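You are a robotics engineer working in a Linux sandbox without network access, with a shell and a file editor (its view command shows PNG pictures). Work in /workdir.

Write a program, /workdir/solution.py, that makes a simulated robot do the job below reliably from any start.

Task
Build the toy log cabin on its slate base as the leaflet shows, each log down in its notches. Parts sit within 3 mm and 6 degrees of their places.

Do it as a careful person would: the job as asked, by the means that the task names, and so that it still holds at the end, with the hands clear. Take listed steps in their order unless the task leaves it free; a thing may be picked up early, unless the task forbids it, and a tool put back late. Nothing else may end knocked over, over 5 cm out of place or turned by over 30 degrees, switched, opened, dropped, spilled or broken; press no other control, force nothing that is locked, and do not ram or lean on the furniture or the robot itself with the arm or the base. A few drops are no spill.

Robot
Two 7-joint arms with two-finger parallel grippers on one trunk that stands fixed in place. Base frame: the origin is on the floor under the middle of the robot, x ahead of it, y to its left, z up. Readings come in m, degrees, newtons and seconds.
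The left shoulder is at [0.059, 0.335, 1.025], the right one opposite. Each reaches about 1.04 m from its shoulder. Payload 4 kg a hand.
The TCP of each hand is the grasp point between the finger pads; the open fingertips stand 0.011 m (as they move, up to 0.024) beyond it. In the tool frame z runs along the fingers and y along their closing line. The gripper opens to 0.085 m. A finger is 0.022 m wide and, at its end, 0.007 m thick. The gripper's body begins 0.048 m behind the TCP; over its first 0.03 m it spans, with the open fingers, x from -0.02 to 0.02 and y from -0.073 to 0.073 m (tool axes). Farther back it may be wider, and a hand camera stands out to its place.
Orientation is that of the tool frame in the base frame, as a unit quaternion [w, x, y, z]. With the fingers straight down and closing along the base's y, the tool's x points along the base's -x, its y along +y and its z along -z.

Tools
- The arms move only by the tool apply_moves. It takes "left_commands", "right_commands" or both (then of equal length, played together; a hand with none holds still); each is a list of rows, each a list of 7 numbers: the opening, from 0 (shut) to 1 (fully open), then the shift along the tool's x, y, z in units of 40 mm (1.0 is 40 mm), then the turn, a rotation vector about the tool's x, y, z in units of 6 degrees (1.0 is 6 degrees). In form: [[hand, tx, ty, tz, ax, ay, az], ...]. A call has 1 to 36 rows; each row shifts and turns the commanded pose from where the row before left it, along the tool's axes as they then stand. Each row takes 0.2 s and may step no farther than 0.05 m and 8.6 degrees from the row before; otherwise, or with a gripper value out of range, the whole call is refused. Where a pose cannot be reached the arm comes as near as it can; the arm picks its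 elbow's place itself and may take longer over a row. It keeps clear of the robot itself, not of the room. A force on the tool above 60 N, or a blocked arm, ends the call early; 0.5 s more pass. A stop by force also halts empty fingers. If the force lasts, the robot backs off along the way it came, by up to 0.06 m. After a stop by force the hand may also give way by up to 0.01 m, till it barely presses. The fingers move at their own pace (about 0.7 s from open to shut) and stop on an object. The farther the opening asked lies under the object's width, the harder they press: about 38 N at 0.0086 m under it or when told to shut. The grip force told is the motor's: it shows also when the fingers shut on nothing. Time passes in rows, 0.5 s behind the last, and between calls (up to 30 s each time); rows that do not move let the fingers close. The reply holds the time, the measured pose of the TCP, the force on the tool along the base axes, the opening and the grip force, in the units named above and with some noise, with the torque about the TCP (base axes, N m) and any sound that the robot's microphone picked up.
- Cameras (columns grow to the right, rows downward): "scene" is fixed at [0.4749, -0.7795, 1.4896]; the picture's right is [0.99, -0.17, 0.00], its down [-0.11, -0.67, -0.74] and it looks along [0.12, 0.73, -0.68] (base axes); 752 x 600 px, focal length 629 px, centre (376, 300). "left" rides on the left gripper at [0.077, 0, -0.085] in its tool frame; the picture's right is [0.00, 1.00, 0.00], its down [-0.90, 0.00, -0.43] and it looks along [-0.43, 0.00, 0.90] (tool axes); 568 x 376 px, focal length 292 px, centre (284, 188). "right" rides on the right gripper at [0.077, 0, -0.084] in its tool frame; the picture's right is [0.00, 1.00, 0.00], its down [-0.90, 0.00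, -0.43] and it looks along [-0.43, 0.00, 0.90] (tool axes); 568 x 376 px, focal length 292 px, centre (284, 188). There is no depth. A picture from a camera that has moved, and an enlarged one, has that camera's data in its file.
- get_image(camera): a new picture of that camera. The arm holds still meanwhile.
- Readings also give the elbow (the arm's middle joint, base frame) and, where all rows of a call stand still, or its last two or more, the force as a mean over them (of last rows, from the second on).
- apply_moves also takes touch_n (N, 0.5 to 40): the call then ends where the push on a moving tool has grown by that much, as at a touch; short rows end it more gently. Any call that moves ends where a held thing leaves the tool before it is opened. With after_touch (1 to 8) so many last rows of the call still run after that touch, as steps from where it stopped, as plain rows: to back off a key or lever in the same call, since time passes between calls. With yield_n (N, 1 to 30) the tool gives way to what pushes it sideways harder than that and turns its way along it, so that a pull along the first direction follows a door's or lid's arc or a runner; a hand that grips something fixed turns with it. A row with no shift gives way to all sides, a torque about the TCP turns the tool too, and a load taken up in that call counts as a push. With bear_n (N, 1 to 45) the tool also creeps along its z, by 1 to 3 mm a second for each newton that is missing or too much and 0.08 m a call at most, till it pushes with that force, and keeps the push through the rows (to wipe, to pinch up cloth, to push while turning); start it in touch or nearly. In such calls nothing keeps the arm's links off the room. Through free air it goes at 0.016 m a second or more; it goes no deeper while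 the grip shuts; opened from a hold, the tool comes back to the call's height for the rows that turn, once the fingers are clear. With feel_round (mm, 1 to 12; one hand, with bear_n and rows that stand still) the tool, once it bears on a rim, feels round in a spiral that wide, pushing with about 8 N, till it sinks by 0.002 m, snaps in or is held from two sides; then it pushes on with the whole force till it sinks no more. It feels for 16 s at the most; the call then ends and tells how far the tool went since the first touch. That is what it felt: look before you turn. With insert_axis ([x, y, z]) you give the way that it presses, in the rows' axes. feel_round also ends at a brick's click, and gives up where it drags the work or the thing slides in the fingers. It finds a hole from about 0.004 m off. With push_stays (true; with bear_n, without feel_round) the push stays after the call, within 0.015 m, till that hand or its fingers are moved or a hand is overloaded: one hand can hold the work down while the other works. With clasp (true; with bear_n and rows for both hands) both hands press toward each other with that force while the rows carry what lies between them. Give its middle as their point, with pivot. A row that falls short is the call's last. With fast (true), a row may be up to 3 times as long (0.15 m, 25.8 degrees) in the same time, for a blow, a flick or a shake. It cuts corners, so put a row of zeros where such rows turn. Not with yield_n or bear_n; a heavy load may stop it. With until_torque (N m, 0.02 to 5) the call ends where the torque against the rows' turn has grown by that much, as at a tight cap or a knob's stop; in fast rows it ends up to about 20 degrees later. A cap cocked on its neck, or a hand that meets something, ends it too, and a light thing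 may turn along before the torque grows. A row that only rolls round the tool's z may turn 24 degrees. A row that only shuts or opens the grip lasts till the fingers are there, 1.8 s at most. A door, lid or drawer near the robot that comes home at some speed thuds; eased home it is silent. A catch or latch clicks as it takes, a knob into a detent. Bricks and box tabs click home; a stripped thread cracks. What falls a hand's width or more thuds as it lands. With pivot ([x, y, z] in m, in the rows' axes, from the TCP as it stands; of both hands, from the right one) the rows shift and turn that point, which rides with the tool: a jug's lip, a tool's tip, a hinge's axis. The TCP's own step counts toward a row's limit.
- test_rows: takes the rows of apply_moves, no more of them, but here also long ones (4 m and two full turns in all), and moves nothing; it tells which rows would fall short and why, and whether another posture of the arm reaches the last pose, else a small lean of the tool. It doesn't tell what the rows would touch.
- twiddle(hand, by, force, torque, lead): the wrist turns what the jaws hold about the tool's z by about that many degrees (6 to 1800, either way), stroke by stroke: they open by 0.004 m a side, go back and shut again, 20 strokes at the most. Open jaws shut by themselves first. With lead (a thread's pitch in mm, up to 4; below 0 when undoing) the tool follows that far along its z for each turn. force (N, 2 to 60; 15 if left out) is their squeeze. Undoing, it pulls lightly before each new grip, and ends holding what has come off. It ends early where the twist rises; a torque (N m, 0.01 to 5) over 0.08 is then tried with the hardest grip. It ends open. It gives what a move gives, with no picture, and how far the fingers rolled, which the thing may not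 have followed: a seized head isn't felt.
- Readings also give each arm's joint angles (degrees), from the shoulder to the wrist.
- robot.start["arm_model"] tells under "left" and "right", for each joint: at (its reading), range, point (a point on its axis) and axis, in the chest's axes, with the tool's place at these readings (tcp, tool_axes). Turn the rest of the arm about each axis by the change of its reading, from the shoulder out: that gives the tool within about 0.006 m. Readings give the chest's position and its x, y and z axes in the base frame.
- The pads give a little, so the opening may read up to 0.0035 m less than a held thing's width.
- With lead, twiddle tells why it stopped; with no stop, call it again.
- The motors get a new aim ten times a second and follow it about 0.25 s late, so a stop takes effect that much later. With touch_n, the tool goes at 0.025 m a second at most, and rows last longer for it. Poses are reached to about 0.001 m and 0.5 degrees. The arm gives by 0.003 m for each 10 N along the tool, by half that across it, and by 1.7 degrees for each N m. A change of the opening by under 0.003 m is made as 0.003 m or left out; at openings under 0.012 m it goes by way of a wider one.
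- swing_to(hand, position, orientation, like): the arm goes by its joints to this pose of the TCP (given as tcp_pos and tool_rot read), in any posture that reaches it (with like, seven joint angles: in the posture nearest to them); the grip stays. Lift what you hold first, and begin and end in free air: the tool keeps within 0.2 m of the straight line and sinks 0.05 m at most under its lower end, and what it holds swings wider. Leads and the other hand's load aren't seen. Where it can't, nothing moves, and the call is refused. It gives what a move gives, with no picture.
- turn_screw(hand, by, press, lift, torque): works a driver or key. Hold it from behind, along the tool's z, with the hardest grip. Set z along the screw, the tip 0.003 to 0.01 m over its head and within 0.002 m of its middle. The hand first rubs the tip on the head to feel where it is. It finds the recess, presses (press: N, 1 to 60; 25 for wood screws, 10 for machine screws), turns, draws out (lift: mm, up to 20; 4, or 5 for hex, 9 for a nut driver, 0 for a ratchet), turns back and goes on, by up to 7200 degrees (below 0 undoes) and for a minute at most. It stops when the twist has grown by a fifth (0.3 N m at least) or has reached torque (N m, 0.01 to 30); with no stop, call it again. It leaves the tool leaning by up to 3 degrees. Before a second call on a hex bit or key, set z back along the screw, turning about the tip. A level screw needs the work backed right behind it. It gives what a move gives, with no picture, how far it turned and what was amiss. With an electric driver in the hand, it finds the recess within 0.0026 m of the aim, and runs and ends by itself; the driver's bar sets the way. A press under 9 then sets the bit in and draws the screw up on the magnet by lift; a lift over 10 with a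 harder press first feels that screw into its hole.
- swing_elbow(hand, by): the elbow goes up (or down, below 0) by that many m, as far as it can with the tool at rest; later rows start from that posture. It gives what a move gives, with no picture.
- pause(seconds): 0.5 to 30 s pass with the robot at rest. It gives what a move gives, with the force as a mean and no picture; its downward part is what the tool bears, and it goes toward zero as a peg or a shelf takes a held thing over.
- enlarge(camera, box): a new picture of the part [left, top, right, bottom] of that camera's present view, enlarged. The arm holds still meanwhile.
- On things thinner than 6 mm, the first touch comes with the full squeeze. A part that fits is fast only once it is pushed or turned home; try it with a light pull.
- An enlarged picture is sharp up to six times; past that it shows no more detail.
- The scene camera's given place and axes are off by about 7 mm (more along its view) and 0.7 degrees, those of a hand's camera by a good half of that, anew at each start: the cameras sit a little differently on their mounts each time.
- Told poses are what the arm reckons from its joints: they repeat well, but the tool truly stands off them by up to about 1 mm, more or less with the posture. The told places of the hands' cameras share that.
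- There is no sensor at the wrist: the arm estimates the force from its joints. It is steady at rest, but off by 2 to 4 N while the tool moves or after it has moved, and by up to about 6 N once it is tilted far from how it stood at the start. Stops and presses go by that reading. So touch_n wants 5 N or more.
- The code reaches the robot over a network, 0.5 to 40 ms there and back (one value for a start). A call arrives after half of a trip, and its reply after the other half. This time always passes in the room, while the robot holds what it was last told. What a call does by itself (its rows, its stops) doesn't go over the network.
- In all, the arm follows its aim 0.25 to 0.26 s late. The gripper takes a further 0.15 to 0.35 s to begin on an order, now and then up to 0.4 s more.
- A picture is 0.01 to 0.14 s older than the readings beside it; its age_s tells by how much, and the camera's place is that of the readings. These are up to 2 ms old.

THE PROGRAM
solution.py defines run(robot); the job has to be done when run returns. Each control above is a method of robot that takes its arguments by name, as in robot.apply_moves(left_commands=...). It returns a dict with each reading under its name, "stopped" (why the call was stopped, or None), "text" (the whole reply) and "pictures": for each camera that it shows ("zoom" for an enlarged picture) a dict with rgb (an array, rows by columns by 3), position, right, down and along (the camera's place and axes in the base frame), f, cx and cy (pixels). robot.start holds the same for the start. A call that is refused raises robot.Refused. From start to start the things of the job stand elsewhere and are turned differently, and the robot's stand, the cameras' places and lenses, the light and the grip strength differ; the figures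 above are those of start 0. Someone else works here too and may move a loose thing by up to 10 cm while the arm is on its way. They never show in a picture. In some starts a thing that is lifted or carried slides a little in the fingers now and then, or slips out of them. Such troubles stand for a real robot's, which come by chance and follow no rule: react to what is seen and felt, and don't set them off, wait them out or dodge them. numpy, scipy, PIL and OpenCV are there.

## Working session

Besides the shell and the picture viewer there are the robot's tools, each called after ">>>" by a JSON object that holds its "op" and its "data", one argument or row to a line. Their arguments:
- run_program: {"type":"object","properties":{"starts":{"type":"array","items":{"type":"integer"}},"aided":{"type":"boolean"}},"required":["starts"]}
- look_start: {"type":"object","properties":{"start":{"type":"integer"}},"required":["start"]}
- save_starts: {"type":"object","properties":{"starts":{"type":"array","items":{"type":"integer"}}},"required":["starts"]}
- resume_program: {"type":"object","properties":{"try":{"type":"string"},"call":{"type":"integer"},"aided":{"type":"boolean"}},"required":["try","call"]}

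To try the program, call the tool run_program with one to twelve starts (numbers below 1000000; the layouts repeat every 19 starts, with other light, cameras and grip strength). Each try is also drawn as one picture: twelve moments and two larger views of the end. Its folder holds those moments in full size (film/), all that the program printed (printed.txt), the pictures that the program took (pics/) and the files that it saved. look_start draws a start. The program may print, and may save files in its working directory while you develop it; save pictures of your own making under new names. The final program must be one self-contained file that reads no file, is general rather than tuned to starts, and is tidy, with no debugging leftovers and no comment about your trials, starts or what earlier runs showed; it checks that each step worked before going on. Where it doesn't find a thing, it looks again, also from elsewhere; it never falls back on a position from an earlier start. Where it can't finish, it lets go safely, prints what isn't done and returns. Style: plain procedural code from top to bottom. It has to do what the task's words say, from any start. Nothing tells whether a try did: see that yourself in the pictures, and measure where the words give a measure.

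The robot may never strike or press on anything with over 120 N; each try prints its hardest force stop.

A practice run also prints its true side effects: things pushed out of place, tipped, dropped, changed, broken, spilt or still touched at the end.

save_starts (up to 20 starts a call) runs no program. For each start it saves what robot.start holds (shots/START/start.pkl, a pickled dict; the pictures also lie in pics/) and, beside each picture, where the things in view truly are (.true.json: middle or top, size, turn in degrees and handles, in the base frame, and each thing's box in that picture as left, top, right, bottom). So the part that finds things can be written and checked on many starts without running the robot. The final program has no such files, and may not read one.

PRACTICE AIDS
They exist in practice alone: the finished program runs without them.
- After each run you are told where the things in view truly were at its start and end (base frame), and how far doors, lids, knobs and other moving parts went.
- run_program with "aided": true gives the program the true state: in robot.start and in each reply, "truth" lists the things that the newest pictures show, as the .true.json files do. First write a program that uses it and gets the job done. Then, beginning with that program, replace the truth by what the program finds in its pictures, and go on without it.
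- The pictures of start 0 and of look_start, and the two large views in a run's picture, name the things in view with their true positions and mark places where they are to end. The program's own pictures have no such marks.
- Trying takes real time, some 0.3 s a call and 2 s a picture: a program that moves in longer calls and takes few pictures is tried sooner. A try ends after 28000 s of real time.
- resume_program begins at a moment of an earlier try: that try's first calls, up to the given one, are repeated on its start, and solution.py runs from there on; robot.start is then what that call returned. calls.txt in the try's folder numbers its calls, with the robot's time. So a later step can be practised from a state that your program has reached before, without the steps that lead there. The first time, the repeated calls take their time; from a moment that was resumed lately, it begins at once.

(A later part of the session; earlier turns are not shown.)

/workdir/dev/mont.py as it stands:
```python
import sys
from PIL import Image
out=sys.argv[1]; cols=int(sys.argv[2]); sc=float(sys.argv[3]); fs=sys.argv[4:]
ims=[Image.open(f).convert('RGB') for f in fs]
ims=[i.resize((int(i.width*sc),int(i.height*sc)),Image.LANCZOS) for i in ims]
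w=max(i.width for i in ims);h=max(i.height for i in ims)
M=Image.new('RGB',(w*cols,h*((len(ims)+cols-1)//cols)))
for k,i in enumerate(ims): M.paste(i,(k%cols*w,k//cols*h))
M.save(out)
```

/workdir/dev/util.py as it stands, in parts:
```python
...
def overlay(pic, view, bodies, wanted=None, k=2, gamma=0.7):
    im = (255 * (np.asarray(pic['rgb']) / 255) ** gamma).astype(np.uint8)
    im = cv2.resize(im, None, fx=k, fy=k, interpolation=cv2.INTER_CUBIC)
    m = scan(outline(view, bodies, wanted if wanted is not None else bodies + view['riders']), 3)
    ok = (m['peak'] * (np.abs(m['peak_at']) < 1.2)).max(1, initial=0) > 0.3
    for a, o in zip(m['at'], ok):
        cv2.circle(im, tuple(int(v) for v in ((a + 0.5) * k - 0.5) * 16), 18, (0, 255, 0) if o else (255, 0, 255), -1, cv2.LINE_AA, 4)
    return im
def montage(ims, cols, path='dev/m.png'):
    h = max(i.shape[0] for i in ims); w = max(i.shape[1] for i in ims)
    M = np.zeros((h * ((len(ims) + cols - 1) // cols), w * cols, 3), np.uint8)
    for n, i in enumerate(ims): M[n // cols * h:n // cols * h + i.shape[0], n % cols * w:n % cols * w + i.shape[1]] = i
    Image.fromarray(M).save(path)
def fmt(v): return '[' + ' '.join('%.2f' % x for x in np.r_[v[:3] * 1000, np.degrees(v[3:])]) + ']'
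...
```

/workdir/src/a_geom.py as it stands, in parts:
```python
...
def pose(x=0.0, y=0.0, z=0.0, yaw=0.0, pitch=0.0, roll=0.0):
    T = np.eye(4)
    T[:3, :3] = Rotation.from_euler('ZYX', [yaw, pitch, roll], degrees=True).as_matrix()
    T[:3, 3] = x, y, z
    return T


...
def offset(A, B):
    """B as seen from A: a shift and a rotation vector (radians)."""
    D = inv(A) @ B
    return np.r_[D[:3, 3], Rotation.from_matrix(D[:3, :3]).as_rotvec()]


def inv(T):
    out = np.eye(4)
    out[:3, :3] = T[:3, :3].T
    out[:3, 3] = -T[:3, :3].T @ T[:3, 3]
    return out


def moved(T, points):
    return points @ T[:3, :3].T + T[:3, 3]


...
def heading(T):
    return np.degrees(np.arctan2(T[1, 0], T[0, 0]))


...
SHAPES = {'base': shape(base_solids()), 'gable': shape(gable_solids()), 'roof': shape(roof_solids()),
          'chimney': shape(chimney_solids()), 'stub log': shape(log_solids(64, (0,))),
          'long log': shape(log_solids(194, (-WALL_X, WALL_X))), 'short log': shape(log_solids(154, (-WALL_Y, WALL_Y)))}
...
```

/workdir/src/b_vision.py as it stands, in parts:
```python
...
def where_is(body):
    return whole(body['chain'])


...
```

>>> {"op": "run_program", "data": {
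  "starts": [0],
  "aided": true
}}

```text
start 0: the program ran to its end; ended at 505 s after 289 calls; force stops 0; side effects: cabin chimney is still touched; picture: runs/011_start0/film.png
truly, at the start (base frame, m): slate base middle [0.71, 0.047, 0.754], turned -100.0 degrees; long log middle [0.753, 0.459, 0.752], turned 21.0 degrees; stub log middle [0.558, 0.169, 0.752], turned -99.0 degrees; stub log middle [0.553, 0.07, 0.752], turned -111.0 degrees; short log middle [0.552, 0.309, 0.752], turned -94.0 degrees; short log middle [0.611, 0.337, 0.752], turned -85.0 degrees; long log middle [0.745, 0.377, 0.752], turned -1.0 degrees; stub log middle [0.56, -0.013, 0.752], turned -95.0 degrees; stub log middle [0.537, -0.129, 0.752], turned -80.0 degrees; short log middle [0.543, -0.257, 0.752], turned -100.0 degrees; short log middle [0.612, -0.251, 0.752], turned -91.0 degrees; long log middle [0.77, 0.277, 0.752], turned 4.0 degrees; long log middle [0.765, 0.224, 0.752], turned -1.0 degrees; gable middle [0.741, -0.161, 0.768], turned 5.0 degrees; gable middle [0.789, -0.211, 0.768], turned -1.0 degrees; chimney middle [0.601, -0.396, 0.811], turned -11.0 degrees
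truly, at the end (base frame, m): slate base middle [0.71, 0.047, 0.754], turned -100.0 degrees; long log middle [0.669, 0.072, 0.816], turned 80.0 degrees; stub log middle [0.657, 0.006, 0.768], turned -100.0 degrees; short log middle [0.726, 0.127, 0.804], turned -11.0 degrees; short log middle [0.725, 0.127, 0.78], turned -11.0 degrees; long log middle [0.759, 0.054, 0.816], turned -100.0 degrees; stub log middle [0.658, 0.006, 0.792], turned -100.0 degrees; short log middle [0.702, -0.001, 0.804], turned 169.0 degrees; short log middle [0.702, -0.002, 0.78], turned -10.0 degrees; long log middle [0.758, 0.054, 0.792], turned -100.0 degrees; long log middle [0.757, 0.054, 0.768], turned -100.0 degrees; gable middle [0.726, 0.127, 0.844], turned -10.0 degrees; gable middle [0.703, -0.001, 0.844], turned -10.0 degrees; chimney middle [0.43, -0.411, 0.957], turned -90.0 degrees; roof panel middle [0.696, -0.351, 0.748], turned -93.0 degrees; roof panel middle [0.869, -0.343, 0.748], turned -100.0 degrees
Not done: ['stone chimney', 'back roof', 'front roof']
```

```bash
cd /workdir; grep -v detect runs/011_start0/notes.txt | cut -c1-170
```

```text
   0 survey {} 0.7402 
   0 mounts [-3.5 0.9 -9.8 0.2 -0.2 0.1] [-1.3 -0.4 6.0 0.1 0.2 -0.5] 
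  68 PLAN lower back long log left 2.6 [6. 5. 6.] [ 0.76  0.22  0.77 10.15  7.77 -1.55] [   0.75    0.06    0.79    6.    -11.28 -100.97] 
  85 pre 0.93 tool [-0.6 -0.4 -0.6 -0.0 0.0 0.0] part [-0.1 -0.0 -0.2 -0.0 -0.0 -0.2] #1
  90 grip 0.0269 [-0.2, 1.4, 2.0] [-0.9 -0.4 0.9 0.2 -0.2 -0.3] 
  95 load 1 0.97 0.94 tool [0.1 0.0 -0.6 -0.0 -0.0 0.0] grip [-0.7 0.0 -0.7 -0.8 -0.3 0.2] #2
  97 ready [-0.6 0.0 -1.0 0.1 -0.2 0.1] [7.1, 72.8, -42.7, 37.5, 35.1, 67.2, 70.6] 
  98 touch -0.06 [-0.1, 1.0, 4.1] [-0.7 -0.1 2.0 0.0 -0.3 0.2] 
 102 seat lower back long log [-0.5 0.1 0.3 -0.3 -0.1 0.3] 
 102 confirm 0.96 #3
 102 PLAN lower left stub log left 0.5 [6.  4.9 6. ] [ 0.56  0.17  0.76  9.88 -1.52 -8.72] [  0.68   0.13   0.78   9.84  -1.78 -10.27] 
 108 pre 0.99 tool [0.3 0.4 -0.5 -0.0 -0.1 0.0] part [-0.0 -0.1 0.3 -0.0 0.0 0.1] #4
 113 grip 0.0641 [-1.1, 1.4, 0.9] [-0.2 -1.0 0.7 -0.1 -0.1 0.0] 
 116 load 1 0.78 0.96 tool [-0.3 0.5 -0.3 -0.0 0.0 -0.0] grip [0.1 0.9 -1.4 -0.3 -0.0 0.1] #5
 117 ready [0.9 0.2 -1.0 -0.0 0.1 -0.0] [8.6, 55.6, -19.0, 70.4, 22.8, 48.0, -22.1] 
 118 touch -1.03 [-3.0, 2.1, 3.1] [0.3 0.2 1.0 -0.0 0.1 -0.0] 
 122 seat lower left stub log [-0.5 0.6 0.3 -0.0 -0.0 0.0] 
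 122 confirm 0.96 #6
 122 PLAN lower right stub log left 0.9 [4.5 3.4 6. ] [  0.55   0.07   0.76   9.37  -3.5  -20.51] [  0.65   0.01   0.78   9.84  -1.78 -10.27] 
 126 pre 0.98 tool [0.1 0.4 -0.6 0.0 0.1 -0.0] part [-0.0 -0.1 0.2 -0.0 0.0 -0.1] #7
 131 grip 0.0641 [-1.0, 0.5, 0.7] [-0.0 -0.6 0.5 -0.0 -0.1 -0.3] 
 134 load 1 0.86 0.94 tool [-0.3 0.3 -0.6 0.0 0.1 -0.0] grip [0.1 1.1 -0.9 -0.6 -0.1 0.3] #8
 135 ready [0.9 0.6 -0.3 -0.1 -0.2 0.1] [22.4, 59.1, -17.0, 61.3, 22.2, 53.5, -32.2] 
 136 touch -0.49 [-1.3, 2.3, 3.6] [0.1 0.2 1.5 -0.3 -0.1 -0.1] 
 141 seat lower right stub log [-0.2 0.6 0.3 0.0 -0.1 0.3] 
 141 confirm 0.97 #9
 141 PLAN lower left short log left 1.4 [6. 6. 6.] [  0.61   0.34   0.77   0.91  -9.96 -84.8 ] [  0.72   0.13   0.8    9.84  -1.78 -10.27] 
 146 pre 0.87 tool [-0.0 0.8 -0.2 -0.1 0.0 -0.0] part [0.1 0.0 -0.0 0.0 0.0 -0.0] #10
 152 grip 0.0269 [-0.5, 0.5, 1.0] [-0.6 0.7 0.3 -0.0 0.1 0.0] 
 156 load 1 0.88 0.97 tool [-0.4 0.3 -0.5 -0.0 -0.0 -0.0] grip [0.2 -0.1 -0.7 -0.5 0.1 -0.1] #11
 158 short [-1.5 -0.2 -0.4 0.1 0.1 0.1] [9.3, 59.1, -19.3, 58.6, 21.2, 55.1, -18.5] 
 159 ready [-0.5 -0.4 -0.3 -0.0 -0.0 0.3] [9.4, 59.6, -19.3, 57.6, 21.0, 55.9, -18.6] 
 160 stopped stopped in row 3 (left hand): the force on the tool changed by as much as was asked; the c 
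 160 touch -0.29 [-1.6, 2.4, 1.3] [-0.8 -0.3 1.7 -0.1 -0.0 0.2] 
 164 seat lower left short log [1.1 0.4 0.1 0.2 -0.2 0.3] 
 164 confirm 0.90 #12
 164 PLAN lower right short log right 1.5 [6. 6. 6.] [  0.61  -0.24   0.77  -0.43 -20.   -91.24] [  0.7   -0.     0.8   19.68  -3.57 -10.27] 
 174 short [-0.6 0.5 -2.2 -0.0 -0.2 0.1] [21.5, 51.8, 1.8, 71.3, 18.6, 65.7, -120.6] 
 176 pre 0.91 tool [-0.6 -0.0 0.4 0.0 -0.1 0.0] part [-0.1 0.1 -0.4 -0.0 0.0 -0.1] #13
 181 grip 0.0269 [0.7, -0.7, 4.4] [0.3 -0.0 -0.3 0.1 0.1 0.0] 
 186 load 1 0.87 0.92 tool [-1.4 -0.3 0.1 -0.0 0.0 -0.1] grip [0.1 -0.2 -1.1 -0.2 -0.5 0.1] #14
 188 ready [0.4 0.4 -0.3 -0.2 0.3 0.1] [26.0, 59.4, -17.0, 60.3, 37.7, 51.5, -64.8] 
 189 touch -0.16 [0.0, -1.7, 4.2] [-0.0 0.1 1.8 -0.2 0.0 0.1] 
 193 seat lower right short log [0.2 -0.4 0.4 0.2 -0.1 0.4] 
 193 confirm 0.85 #15
 193 PLAN upper back long log left 2.3 [5.7 6.  6. ] [0.77 0.27 0.77 9.47 8.58 3.2 ] [   0.75    0.06    0.81    6.    -11.28 -100.97] 
 203 pre 0.96 tool [-1.0 -0.2 -0.6 -0.1 0.2 0.1] part [-0.1 -0.0 0.1 -0.0 -0.0 -0.1] #16
 208 grip 0.0269 [-1.2, 0.5, 0.9] [0.5 0.0 -0.2 -0.1 -0.2 -0.3] 
 213 load 1 0.94 0.94 tool [-0.3 0.6 -0.6 0.2 0.0 -0.1] grip [-0.4 -0.2 0.1 -1.4 -0.4 0.2] #17
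 215 ready [0.2 1.3 0.1 -0.1 -0.0 0.0] [8.6, 70.9, -39.4, 35.3, 31.1, 69.5, 72.1] 
 216 touch 0.11 [-1.7, 0.4, 2.4] [0.2 1.5 2.1 -0.1 -0.2 0.0] 
 220 seat upper back long log [0.4 1.5 0.3 -0.2 -0.1 0.1] 
 220 confirm 0.94 #18
 220 PLAN upper left stub log left 0.7 [6.  4.6 6. ] [ 0.56 -0.01  0.76  9.97 -0.83 -4.77] [  0.68   0.13   0.8    9.84  -1.78 -10.27] 
 225 short [1.7 0.7 -0.5 -0.1 -0.2 0.1] [32.1, 47.0, -9.8, 80.7, 17.5, 45.8, -45.0] 
 226 pre 0.99 tool [0.3 0.7 -0.5 0.0 -0.1 0.0] part [-0.3 -0.1 0.2 -0.0 -0.0 -0.4] #19
 232 grip 0.0641 [-1.1, 1.1, 0.5] [-0.6 -0.5 -0.2 -0.1 0.1 -0.3] 
 235 load 1 0.82 0.90 tool [-1.0 0.1 -0.9 -0.2 -0.1 -0.1] grip [0.1 1.4 -1.7 -0.2 -0.0 0.1] #20
 236 ready [0.8 1.0 0.1 -0.4 0.2 -0.0] [10.4, 52.7, -15.3, 70.5, 18.0, 49.0, -19.4] 
 238 touch -0.62 [-2.1, 1.6, 2.6] [0.8 0.5 1.4 -0.5 0.2 -0.0] 
 242 short [-1.2 -0.5 -0.8 -0.0 -0.1 -0.0] [10.0, 48.2, -15.9, 71.1, 16.8, 52.8, -18.7] 
 243 seat upper left stub log [-1.4 0.1 0.4 0.0 -0.0 0.1] 
 243 confirm 0.98 #21
 243 PLAN upper right stub log right 1.1 [4.1 4.5 4. ] [ 0.54 -0.13  0.76  9.84  1.78 10.26] [  0.65   0.01   0.8    9.84  -1.78 -10.27] 
 247 short [-1.4 0.3 0.9 -0.2 0.2 -0.1] [-30.6, 0.5, -12.3, 111.6, -5.9, 53.6, 21.1] 
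 252 pre 0.95 tool [-0.4 -0.1 -0.2 0.1 0.0 0.1] part [-0.1 -0.2 0.4 -0.0 -0.0 0.1] #22
 258 grip 0.0641 [-2.0, -0.3, 0.7] [-0.2 0.6 0.0 0.1 0.0 -0.3] 
 260 load 1 0.85 0.84 tool [-1.4 0.2 0.3 -0.0 0.0 -0.1] grip [0.0 0.7 -5.2 -1.2 -0.1 0.3] #23
 262 ready [0.3 0.8 -0.3 -0.1 0.2 0.2] [25.5, 59.8, -17.4, 53.6, 24.1, 63.3, -54.4] 
 263 touch -0.50 [-1.2, -0.6, 2.7] [0.1 0.6 1.5 -0.3 0.2 0.2] 
 267 seat upper right stub log [0.2 0.2 0.5 0.2 -0.1 -0.0] 
 267 confirm 0.97 #24
 267 PLAN upper left short log left 1.5 [6. 6. 6.] [  0.55   0.31   0.77  -1.54 -19.94 -94.41] [  0.72   0.13   0.82  19.68  -3.57 -10.27] 
 277 pre 0.89 tool [0.7 0.5 0.0 -0.0 -0.2 0.0] part [0.1 0.0 -0.1 -0.0 0.0 0.2] #25
 283 grip 0.0269 [-1.0, 2.2, -0.7] [-0.8 -0.7 -0.4 -0.2 -0.4 -0.1] 
 288 load 1 0.86 0.91 tool [0.8 0.6 -0.7 0.1 -0.3 0.0] grip [-0.1 -0.1 -0.1 -1.6 -0.2 0.2] #26
 290 short [0.5 -1.3 0.9 0.4 0.1 -0.2] [19.8, 49.7, 4.8, 74.8, -4.6, 35.4, -4.2] 
 291 ready [0.4 -0.4 0.6 -0.2 0.0 -0.2] [19.6, 49.5, 4.5, 75.0, -4.5, 35.4, -3.8] 
 292 touch 0.13 [0.4, 1.1, 3.1] [0.4 0.3 2.1 -0.2 0.0 -0.2] 
 296 seat upper left short log [-0.8 -0.2 0.1 0.1 -0.1 -0.0] 
 296 confirm 0.93 #27
 296 PLAN upper right short log right 1.7 [6. 6. 6.] [ 0.54 -0.26  0.77  1.77  9.84 79.81] [  0.7   -0.     0.82   9.84  -1.78 -10.27] 
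 301 short [1.0 -1.5 -1.1 -0.2 0.1 0.3] [-6.3, 0.1, 12.2, 111.4, -6.0, 54.4, 21.8] 
 306 pre 0.92 tool [-0.0 0.2 0.1 0.1 -0.1 0.0] part [-0.0 0.1 -0.0 -0.0 -0.0 0.0] #28
 312 grip 0.0269 [-1.3, 0.0, -0.3] [0.2 0.1 -0.2 -0.0 -0.1 -0.2] 
 316 short [-1.5 -0.4 0.3 -0.2 0.1 -0.3] [31.3, 61.5, 4.1, 41.9, 3.1, 69.1, -40.3] 
 318 load 1 0.76 0.90 tool [-0.7 -0.3 0.2 -0.1 -0.3 0.0] grip [-0.2 0.1 -1.6 0.8 -0.2 0.2] #29
 319 ready [-0.2 0.4 -0.5 0.0 -0.0 0.1] [31.5, 63.0, 4.4, 41.6, 3.2, 68.3, -40.9] 
 321 touch 0.16 [-2.1, -1.6, 1.7] [-0.1 0.1 2.2 0.1 -0.2 -0.1] 
 325 seat upper right short log [0.9 -0.0 0.5 0.1 -0.3 0.0] 
 325 confirm 0.89 #30
 325 PLAN top back long log left 2.6 [6. 6. 6.] [ 0.74  0.37  0.77 10.14  7.78 -1.51] [   0.75    0.06    0.83    6.    -11.28 -100.97] 
 330 short [-0.9 0.3 1.3 0.3 0.1 0.0] [-8.3, 0.1, 10.3, 111.9, -6.3, 54.0, 21.6] 
 335 short [-1.0 -0.6 1.8 0.0 -0.1 -0.0] [5.9, 54.1, 12.2, 64.4, -2.8, 52.0, 3.6] 
 336 pre 0.88 tool [-0.6 0.2 -0.8 -0.0 -0.0 0.1] part [-0.1 -0.0 -0.1 -0.0 -0.0 0.1] #31
 341 grip 0.0269 [-0.7, 0.4, 1.6] [0.8 -0.1 -0.3 -0.0 -0.2 -0.1] 
 346 load 1 0.84 0.91 tool [0.1 -0.1 -0.7 -0.1 0.1 -0.0] grip [-2.2 -0.1 -0.5 0.5 -0.6 0.0] #32
 348 ready [0.2 1.1 -0.4 -0.1 -0.0 0.2] [14.7, 68.2, -15.8, 29.6, 7.1, 74.0, 79.5] 
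 349 touch 0.09 [-1.6, 0.1, 3.0] [-0.6 1.7 2.1 0.0 -0.4 0.2] 
 354 seat top back long log [-0.4 1.5 0.5 -0.1 -0.2 0.2] 
 354 confirm 0.90 #33
 354 PLAN top front long log left 1.8 [6. 6. 6.] [ 0.75  0.46  0.77  9.3   3.67 21.56] [ 0.67  0.07  0.83  1.78  9.84 79.73] 
 360 pre 0.86 tool [-1.0 0.4 -0.2 -0.0 -0.0 0.1] part [0.0 -0.0 -0.0 -0.0 0.0 0.0] #34
 365 grip 0.0269 [-2.1, 1.8, 1.6] [-0.6 -0.6 -0.3 0.2 -0.1 -0.1] 
 369 short [-0.8 1.7 -0.0 0.2 -0.1 0.0] [36.2, 63.0, 30.0, 39.5, -17.0, 83.8, -98.6] 
 370 load 1 0.85 0.93 tool [-0.2 -1.2 -0.6 -0.2 -0.2 0.0] grip [-0.5 -0.0 -0.4 0.6 0.0 0.3] #35
 372 ready [0.4 0.1 0.2 0.2 -0.3 0.2] [37.0, 63.4, 30.1, 42.5, -16.7, 80.3, -98.6] 
 373 touch -0.59 [0.8, 1.6, 2.1] [0.5 0.1 1.4 -0.0 -0.1 0.1] 
 378 seat top front long log [-1.0 0.4 -0.0 -0.0 0.2 0.3] 
 378 confirm 0.88 #36
 378 PLAN left gable right 3.5 [5.3 6.  6. ] [ 0.73 -0.16  0.79 29.88  2.72  5.21] [  0.71   0.13   0.86  29.52  -5.35 -10.27] 
 382 short [-1.3 1.3 -1.6 -0.1 0.1 -0.2] [10.9, -1.0, 28.8, 112.5, -5.2, 54.1, 20.2] 
 388 pre 0.96 tool [-0.9 -0.3 0.0 -0.0 -0.0 -0.0] part [-0.0 -0.1 -0.2 0.0 0.0 0.0] #37
 389 short [0.4 0.9 1.2 -0.2 -0.1 -0.0] [22.0, 46.2, 8.5, 90.0, 1.0, 14.9, -13.3] 
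 394 grip 0.026 [-2.2, -0.6, 0.3] [0.3 0.1 -0.7 0.2 -0.1 0.2] 
 398 load 1 0.91 0.95 tool [-1.7 0.7 -0.6 0.2 0.1 -0.1] grip [-1.3 -0.1 -0.6 -0.1 0.1 -0.1] #38
 400 ready [-0.2 -0.5 0.6 -0.0 0.1 -0.0] [49.8, 67.8, 26.5, 31.3, -1.0, 64.2, -53.3] 
 401 stopped stopped in row 3 (right hand): the force on the tool changed by as much as was asked; the  
 401 touch 5.34 [-0.4, -1.3, 1.0] [-0.2 -1.0 7.3 -0.1 0.1 0.1] 
 402 press 5.34 [-0.5, -1.4, 2.9] 
 403 press 5.24 [-1.0, -1.9, 5.8] 
 404 press 5.14 [-1.2, -2.1, 7.9] 
 405 load 1 0.94 0.93 tool [-1.4 0.9 -0.5 0.2 0.1 -0.0] grip [-0.0 -0.0 0.0 -0.1 0.0 0.0] #39
 407 ready [-0.9 -0.5 -0.4 -0.1 0.2 -0.0] [49.8, 67.8, 26.3, 31.5, -0.8, 64.0, -53.5] 
 409 stopped stopped in row 3 (right hand): the force on the tool changed by as much as was asked; the  
 409 touch 5.46 [-1.5, -1.6, 0.5] [-0.7 -0.7 7.4 -0.1 0.2 0.1] 
 410 press 5.36 [-1.5, -1.5, 2.3] 
 411 press 5.26 [-1.8, -2.0, 5.1] 
 412 press 5.16 [-2.3, -2.3, 7.1] 
 413 load 1 0.94 0.87 tool [-1.6 1.0 -0.9 0.3 0.1 -0.0] grip [0.0 -0.0 -0.0 -0.0 0.0 0.0] #40
 415 ready [-0.5 -0.4 -0.6 0.0 0.2 0.0] [49.7, 67.9, 26.1, 31.3, -0.6, 64.0, -53.5] 
 416 stopped stopped in row 3 (right hand): the force on the tool changed by as much as was asked; the  
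 416 touch 5.37 [-2.4, -1.2, 0.8] [-0.4 -0.6 7.3 0.0 0.2 0.0] 
 417 press 5.27 [-2.3, -1.2, 2.9] 
 418 press 5.17 [-2.7, -1.8, 5.7] 
 419 press 5.17 [-3.1, -2.2, 7.6] 
 421 load 1 0.96 0.91 tool [-1.3 1.0 -0.8 0.3 0.1 -0.0] grip [0.0 0.0 -0.1 0.0 0.0 0.0] #41
 423 ready [-0.1 0.2 0.7 0.0 -0.3 0.0] [50.0, 67.7, 26.2, 31.8, -0.2, 63.6, -53.9] 
 424 touch -0.03 [-2.0, -1.2, 0.7] [0.6 0.3 2.0 0.1 -0.5 0.0] 
 428 seat left gable [1.0 0.2 0.6 0.3 0.0 0.1] 
 428 confirm 0.89 #42
 428 PLAN right gable right 0.9 [6. 6. 6.] [ 0.79 -0.21  0.79 10.   -0.14 -0.8 ] [  0.7   -0.     0.87   9.84  -1.78 -10.27] 
 432 pre 0.95 tool [-0.8 -0.8 0.1 -0.2 0.0 -0.0] part [0.1 0.0 -0.0 -0.0 -0.0 -0.0] #43
 438 grip 0.026 [-2.1, -0.5, 0.6] [0.3 -0.1 1.1 0.3 0.2 -0.3] 
 441 load 1 0.93 0.84 tool [-1.3 0.9 0.4 0.3 0.0 0.0] grip [-0.6 -0.2 -0.6 -0.3 -0.1 0.1] #44
 443 ready [0.3 0.2 -0.6 0.2 -0.0 0.0] [33.6, 60.4, 13.1, 39.7, -5.8, 72.3, -36.7] 
 444 touch -0.73 [-2.3, 0.2, 1.8] [0.5 0.1 1.3 0.2 -0.0 0.0] 
 448 seat right gable [1.2 0.1 0.1 0.3 -0.5 0.1] 
 448 confirm 0.95 #45
 448 PLAN stone chimney right 1.9 [6. 6. 6.] [ 0.61 -0.4   0.88  1.85  9.83 79.36] [  0.69  -0.05   0.9    9.84  -1.78 -10.27] 
 453 pre 0.93 tool [0.0 0.4 0.5 -0.0 0.0 0.1] part [0.1 -0.1 -0.3 -0.0 0.0 -0.2] #46
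 455 short [-0.3 1.1 1.4 0.1 0.0 -0.4] [-21.5, 40.6, -14.5, 73.6, -0.6, 66.7, 90.2] 
 460 grip 0.026 [-0.6, -0.5, -3.0] [-0.1 0.1 -0.2 0.0 0.0 0.2] 
 465 load 1 0.88 0.74 tool [-1.4 0.4 0.3 0.1 0.1 -0.1] grip [-0.7 -0.5 -1.2 0.0 0.4 -0.1] #47
 467 short [1.5 0.4 -0.9 0.1 0.1 -0.1] [32.2, 54.2, 15.6, 46.8, -7.0, 71.8, -32.6] 
 468 ready [-0.7 0.8 0.1 0.1 0.1 0.1] [32.4, 54.2, 15.6, 47.0, -7.0, 71.6, -32.7] 
 470 stopped stopped in row 3 (right hand): the force on the tool changed by as much as was asked; the  
 470 touch 6.26 [-1.3, -1.7, 1.8] [0.1 0.5 8.3 0.3 -0.0 0.1] 
 470 press 6.26 [-2.1, -2.2, 4.3] 
 471 press 6.26 [-3.5, -2.9, 7.8] 
 472 press 6.26 [-3.2, -2.7, 9.9] 
 474 load 1 0.88 0.75 tool [-1.4 0.5 0.2 0.1 0.1 -0.0] grip [-0.1 -0.1 -0.1 0.0 0.0 -0.0] #48
 476 ready [-0.5 -0.3 -0.6 -0.2 0.1 -0.6] [32.1, 54.4, 15.4, 46.6, -7.0, 72.1, -33.1] 
 478 stopped stopped in row 3 (right hand): the force on the tool changed by as much as was asked; the  
 478 touch 6.28 [0.1, -0.8, 0.4] [-0.5 0.5 8.3 -0.1 0.1 -0.6] 
 479 press 6.28 [-0.7, -1.3, 2.9] 
 480 press 6.18 [-1.8, -1.9, 7.1] 
 480 press 6.18 [-3.1, -2.7, 8.9] 
 482 load 1 0.90 0.83 tool [-1.2 0.7 0.1 0.1 0.1 -0.1] grip [0.0 -0.0 0.1 0.0 -0.0 -0.0] #49
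 485 ready [-0.0 -0.4 -0.6 -0.2 0.1 -0.6] [32.0, 54.4, 15.1, 46.7, -6.8, 72.0, -33.2] 
 486 stopped stopped in row 3 (right hand): the force on the tool changed by as much as was asked; the  
 486 touch 6.49 [1.3, -1.2, -1.2] [-0.3 0.1 8.5 -0.1 0.1 -0.6] 
 487 press 6.49 [0.4, -1.6, 1.4] 
 488 press 6.49 [-0.1, -1.5, 4.5] 
 489 press 6.39 [-1.7, -2.7, 7.7] 
 491 load 1 0.90 0.76 tool [-1.2 0.6 0.2 0.1 0.1 -0.1] grip [0.1 0.0 0.1 0.0 -0.0 0.0] #50
 493 ready [0.5 -0.4 -0.1 -0.2 0.1 -0.5] [31.9, 54.3, 14.9, 46.8, -6.6, 72.0, -33.2] 
 494 stopped stopped in row 3 (right hand): the force on the tool changed by as much as was asked; the  
 494 touch 6.45 [-2.1, -1.4, 1.2] [0.7 0.2 8.5 -0.1 0.1 -0.5] 
 495 press 6.45 [-3.0, -2.1, 3.6] 
 496 press 6.35 [-4.3, -2.7, 7.2] 
 497 press 6.35 [-4.8, -2.7, 9.1] 
 503 short [-2.5 -1.2 0.6 0.1 -0.3 0.2] [3.0, -0.4, 21.0, 112.3, -5.5, 54.2, 20.5] 
 504 END cpu 37 
```

View /workdir/runs/011_start0/film.png

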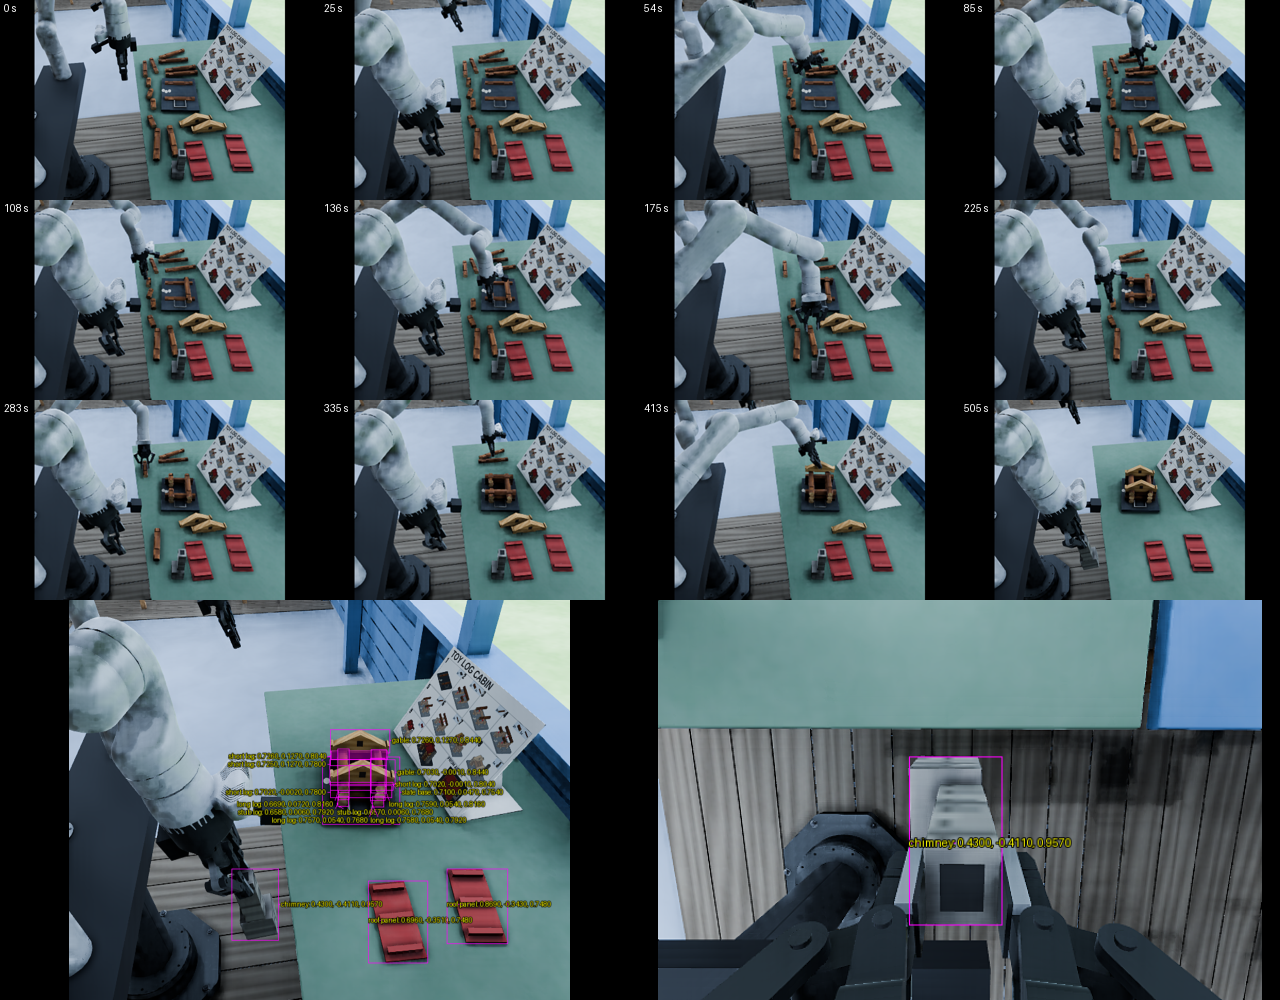

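```bash
cd /workdir && python3 dev/mont.py dev/m.png 2 1 runs/011_start0/v0{48,49,39,23}.jpg
```

```text
(no output)
```

View /workdir/dev/m.png

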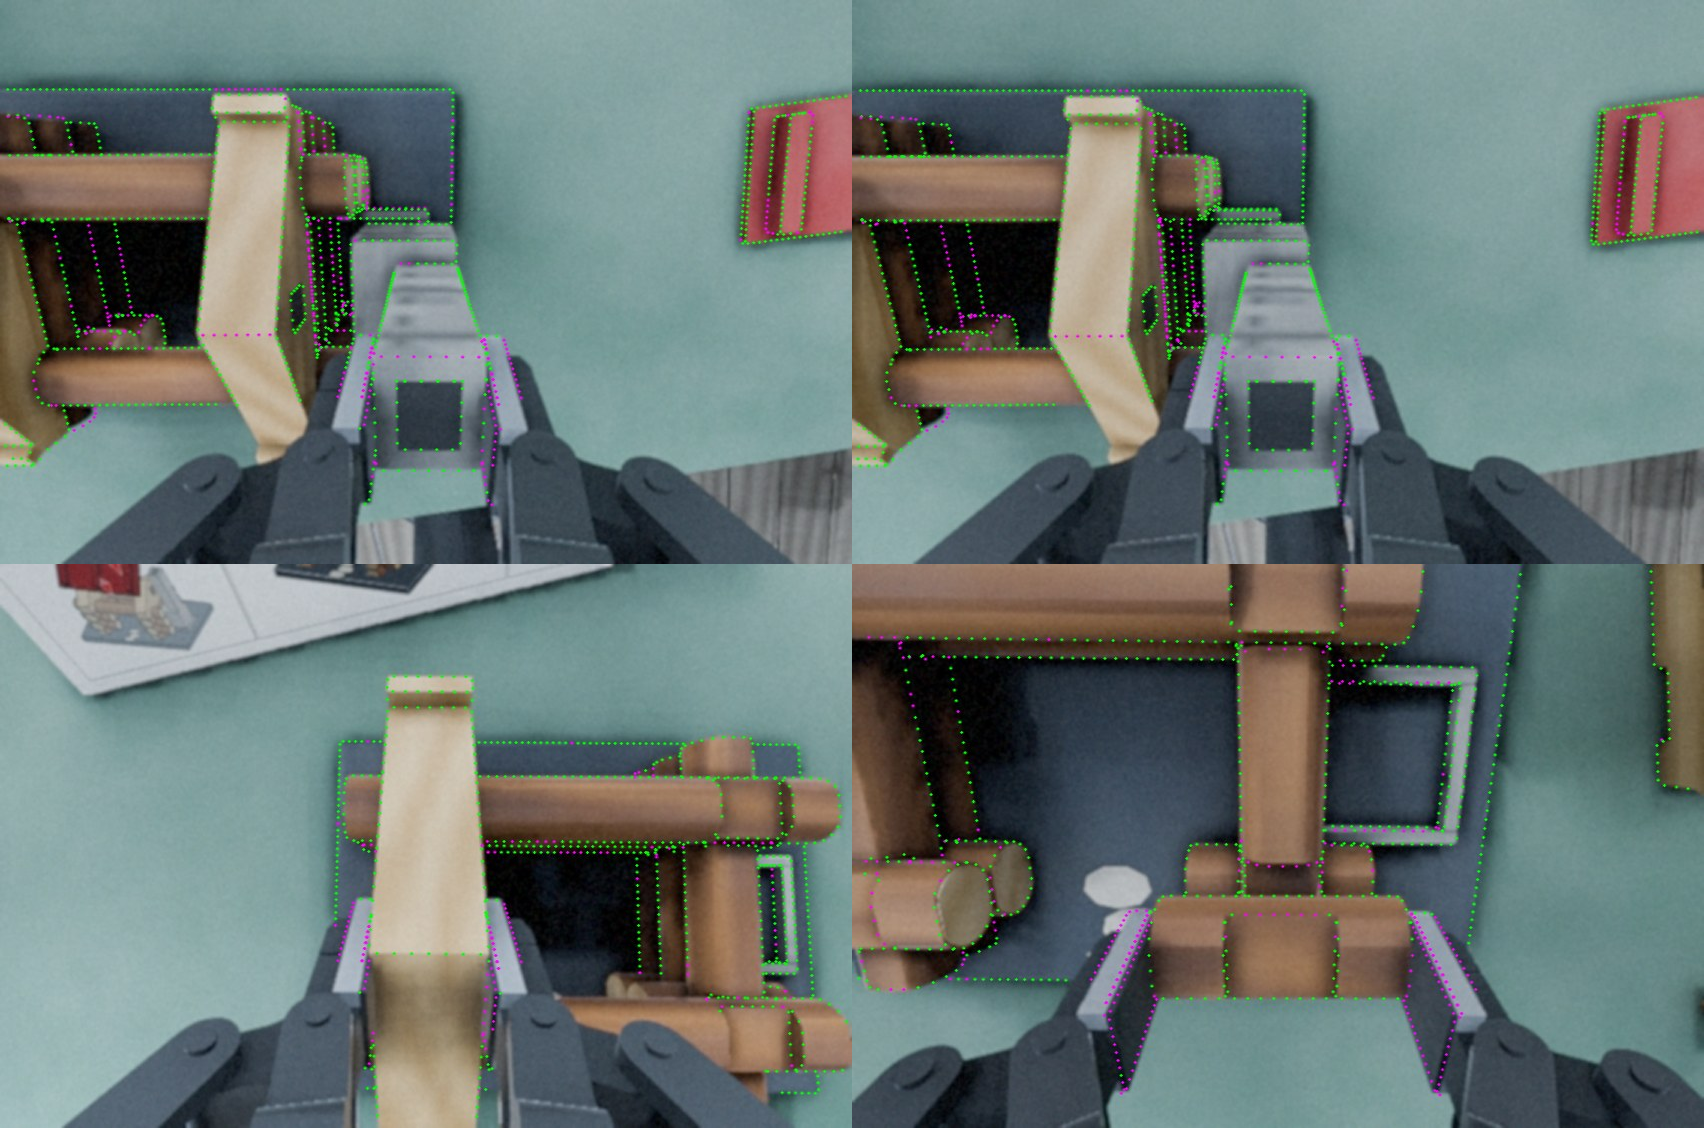

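```bash
cd /workdir && cat > dev/load.py <<'EOF'
def note(*a,**k): pass
import glob
for f in sorted(glob.glob('src/[a-z]_*.py'))+['dev/util.py']: exec(open(f).read())
np.set_printoptions(suppress=True,linewidth=200)
def load_view(path):
    d=pickle.load(open(path,'rb'));v=d['view'];v['rgb']=v['rgb'].astype(np.float32);r,g,b=v['rgb'].transpose(2,0,1)
    v['tones']=np.dstack([(r+g+b)/3,r-g,(r+g)/2-b]).astype(np.float32)
    for b in d['cabin']+d['loose']: b['shape']=SHAPES[b['kind']]
    return v,d
EOF
cat > dev/t11.py <<'EOF'
exec(open('dev/load.py').read())
ims=[]
for n in (47,48,49,50,39,40,41):
    v,d=load_view('runs/011_start0/v%03d.pkl'%n)
    B=where_is(d['cabin'][0]);T=where_is(v['riders'][1])
    tb=[t for t in d['truth'] if t['name']=='slate base'][0]
    tc=max([t for t in d['truth'] if t['name']==('chimney' if n>45 else 'gable')],key=lambda t:t['centre'][2])
    Bt=pose(*tb['centre'][:2],0.756,-100.25)@pose(-0.015)
    print(n,((inv(B)@T@pose(z=0.071 if n>45 else .0285))[:3,3]*1e3).round(1),fmt(offset(B,T)),(moved(inv(Bt),np.array(tc['centre']))*1e3).round(1),tc['size'],tc['yaw'],tc.get('tilt'))
    if n in(48,50):
        im=overlay({'rgb':v['rgb']},v,d['cabin'],k=6);ims.append(im[120*6:260*6,200*6:340*6])
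        ims.append(cv2.resize((255*(v['rgb']/255)**.7).astype(np.uint8),None,fx=6,fy=6,interpolation=cv2.INTER_CUBIC)[120*6:260*6,200*6:340*6])
print(B[:3,3],heading(B))
montage(ims[:2],2)
EOF
python3 dev/t11.py
```

```text
47 [120.6   0.1  94.2] [119.84 0.27 23.25 0.16 0.64 -0.01] [119.6   0.6  95. ] [0.045, 0.05, 0.142] -100.0 0
48 [120.2   0.3  94.5] [119.78 0.10 23.53 -0.13 0.30 -0.50] [119.6   0.6  95. ] [0.045, 0.05, 0.142] -101.0 0
49 [120.4   0.9  95.3] [120.06 0.70 24.26 -0.19 0.28 -0.50] [119.4   1.6  96. ] [0.045, 0.05, 0.142] -101.0 0
50 [120.3   0.2  94.5] [120.03 0.07 23.51 -0.14 0.23 -0.49] [119.6   0.6  95. ] [0.045, 0.05, 0.142] -101.0 0
39 [-63.9   0.2 117. ] [-63.93 0.19 88.45 0.02 0.17 90.09] [-65.4   0.7 116. ] [0.16, 0.026, 0.057] -10.0 0
40 [-64.8   0.2 116.4] [-64.84 0.12 87.87 0.05 0.21 90.12] [-66.4   0.5 116. ] [0.16, 0.026, 0.057] -10.0 0
41 [-64.5   0.4 117.2] [-64.57 0.34 88.65 0.03 0.28 90.11] [-65.4   0.7 117. ] [0.16, 0.026, 0.057] -10.0 0
[0.71242996 0.06204247 0.7561619 ] -100.27055370657882
```

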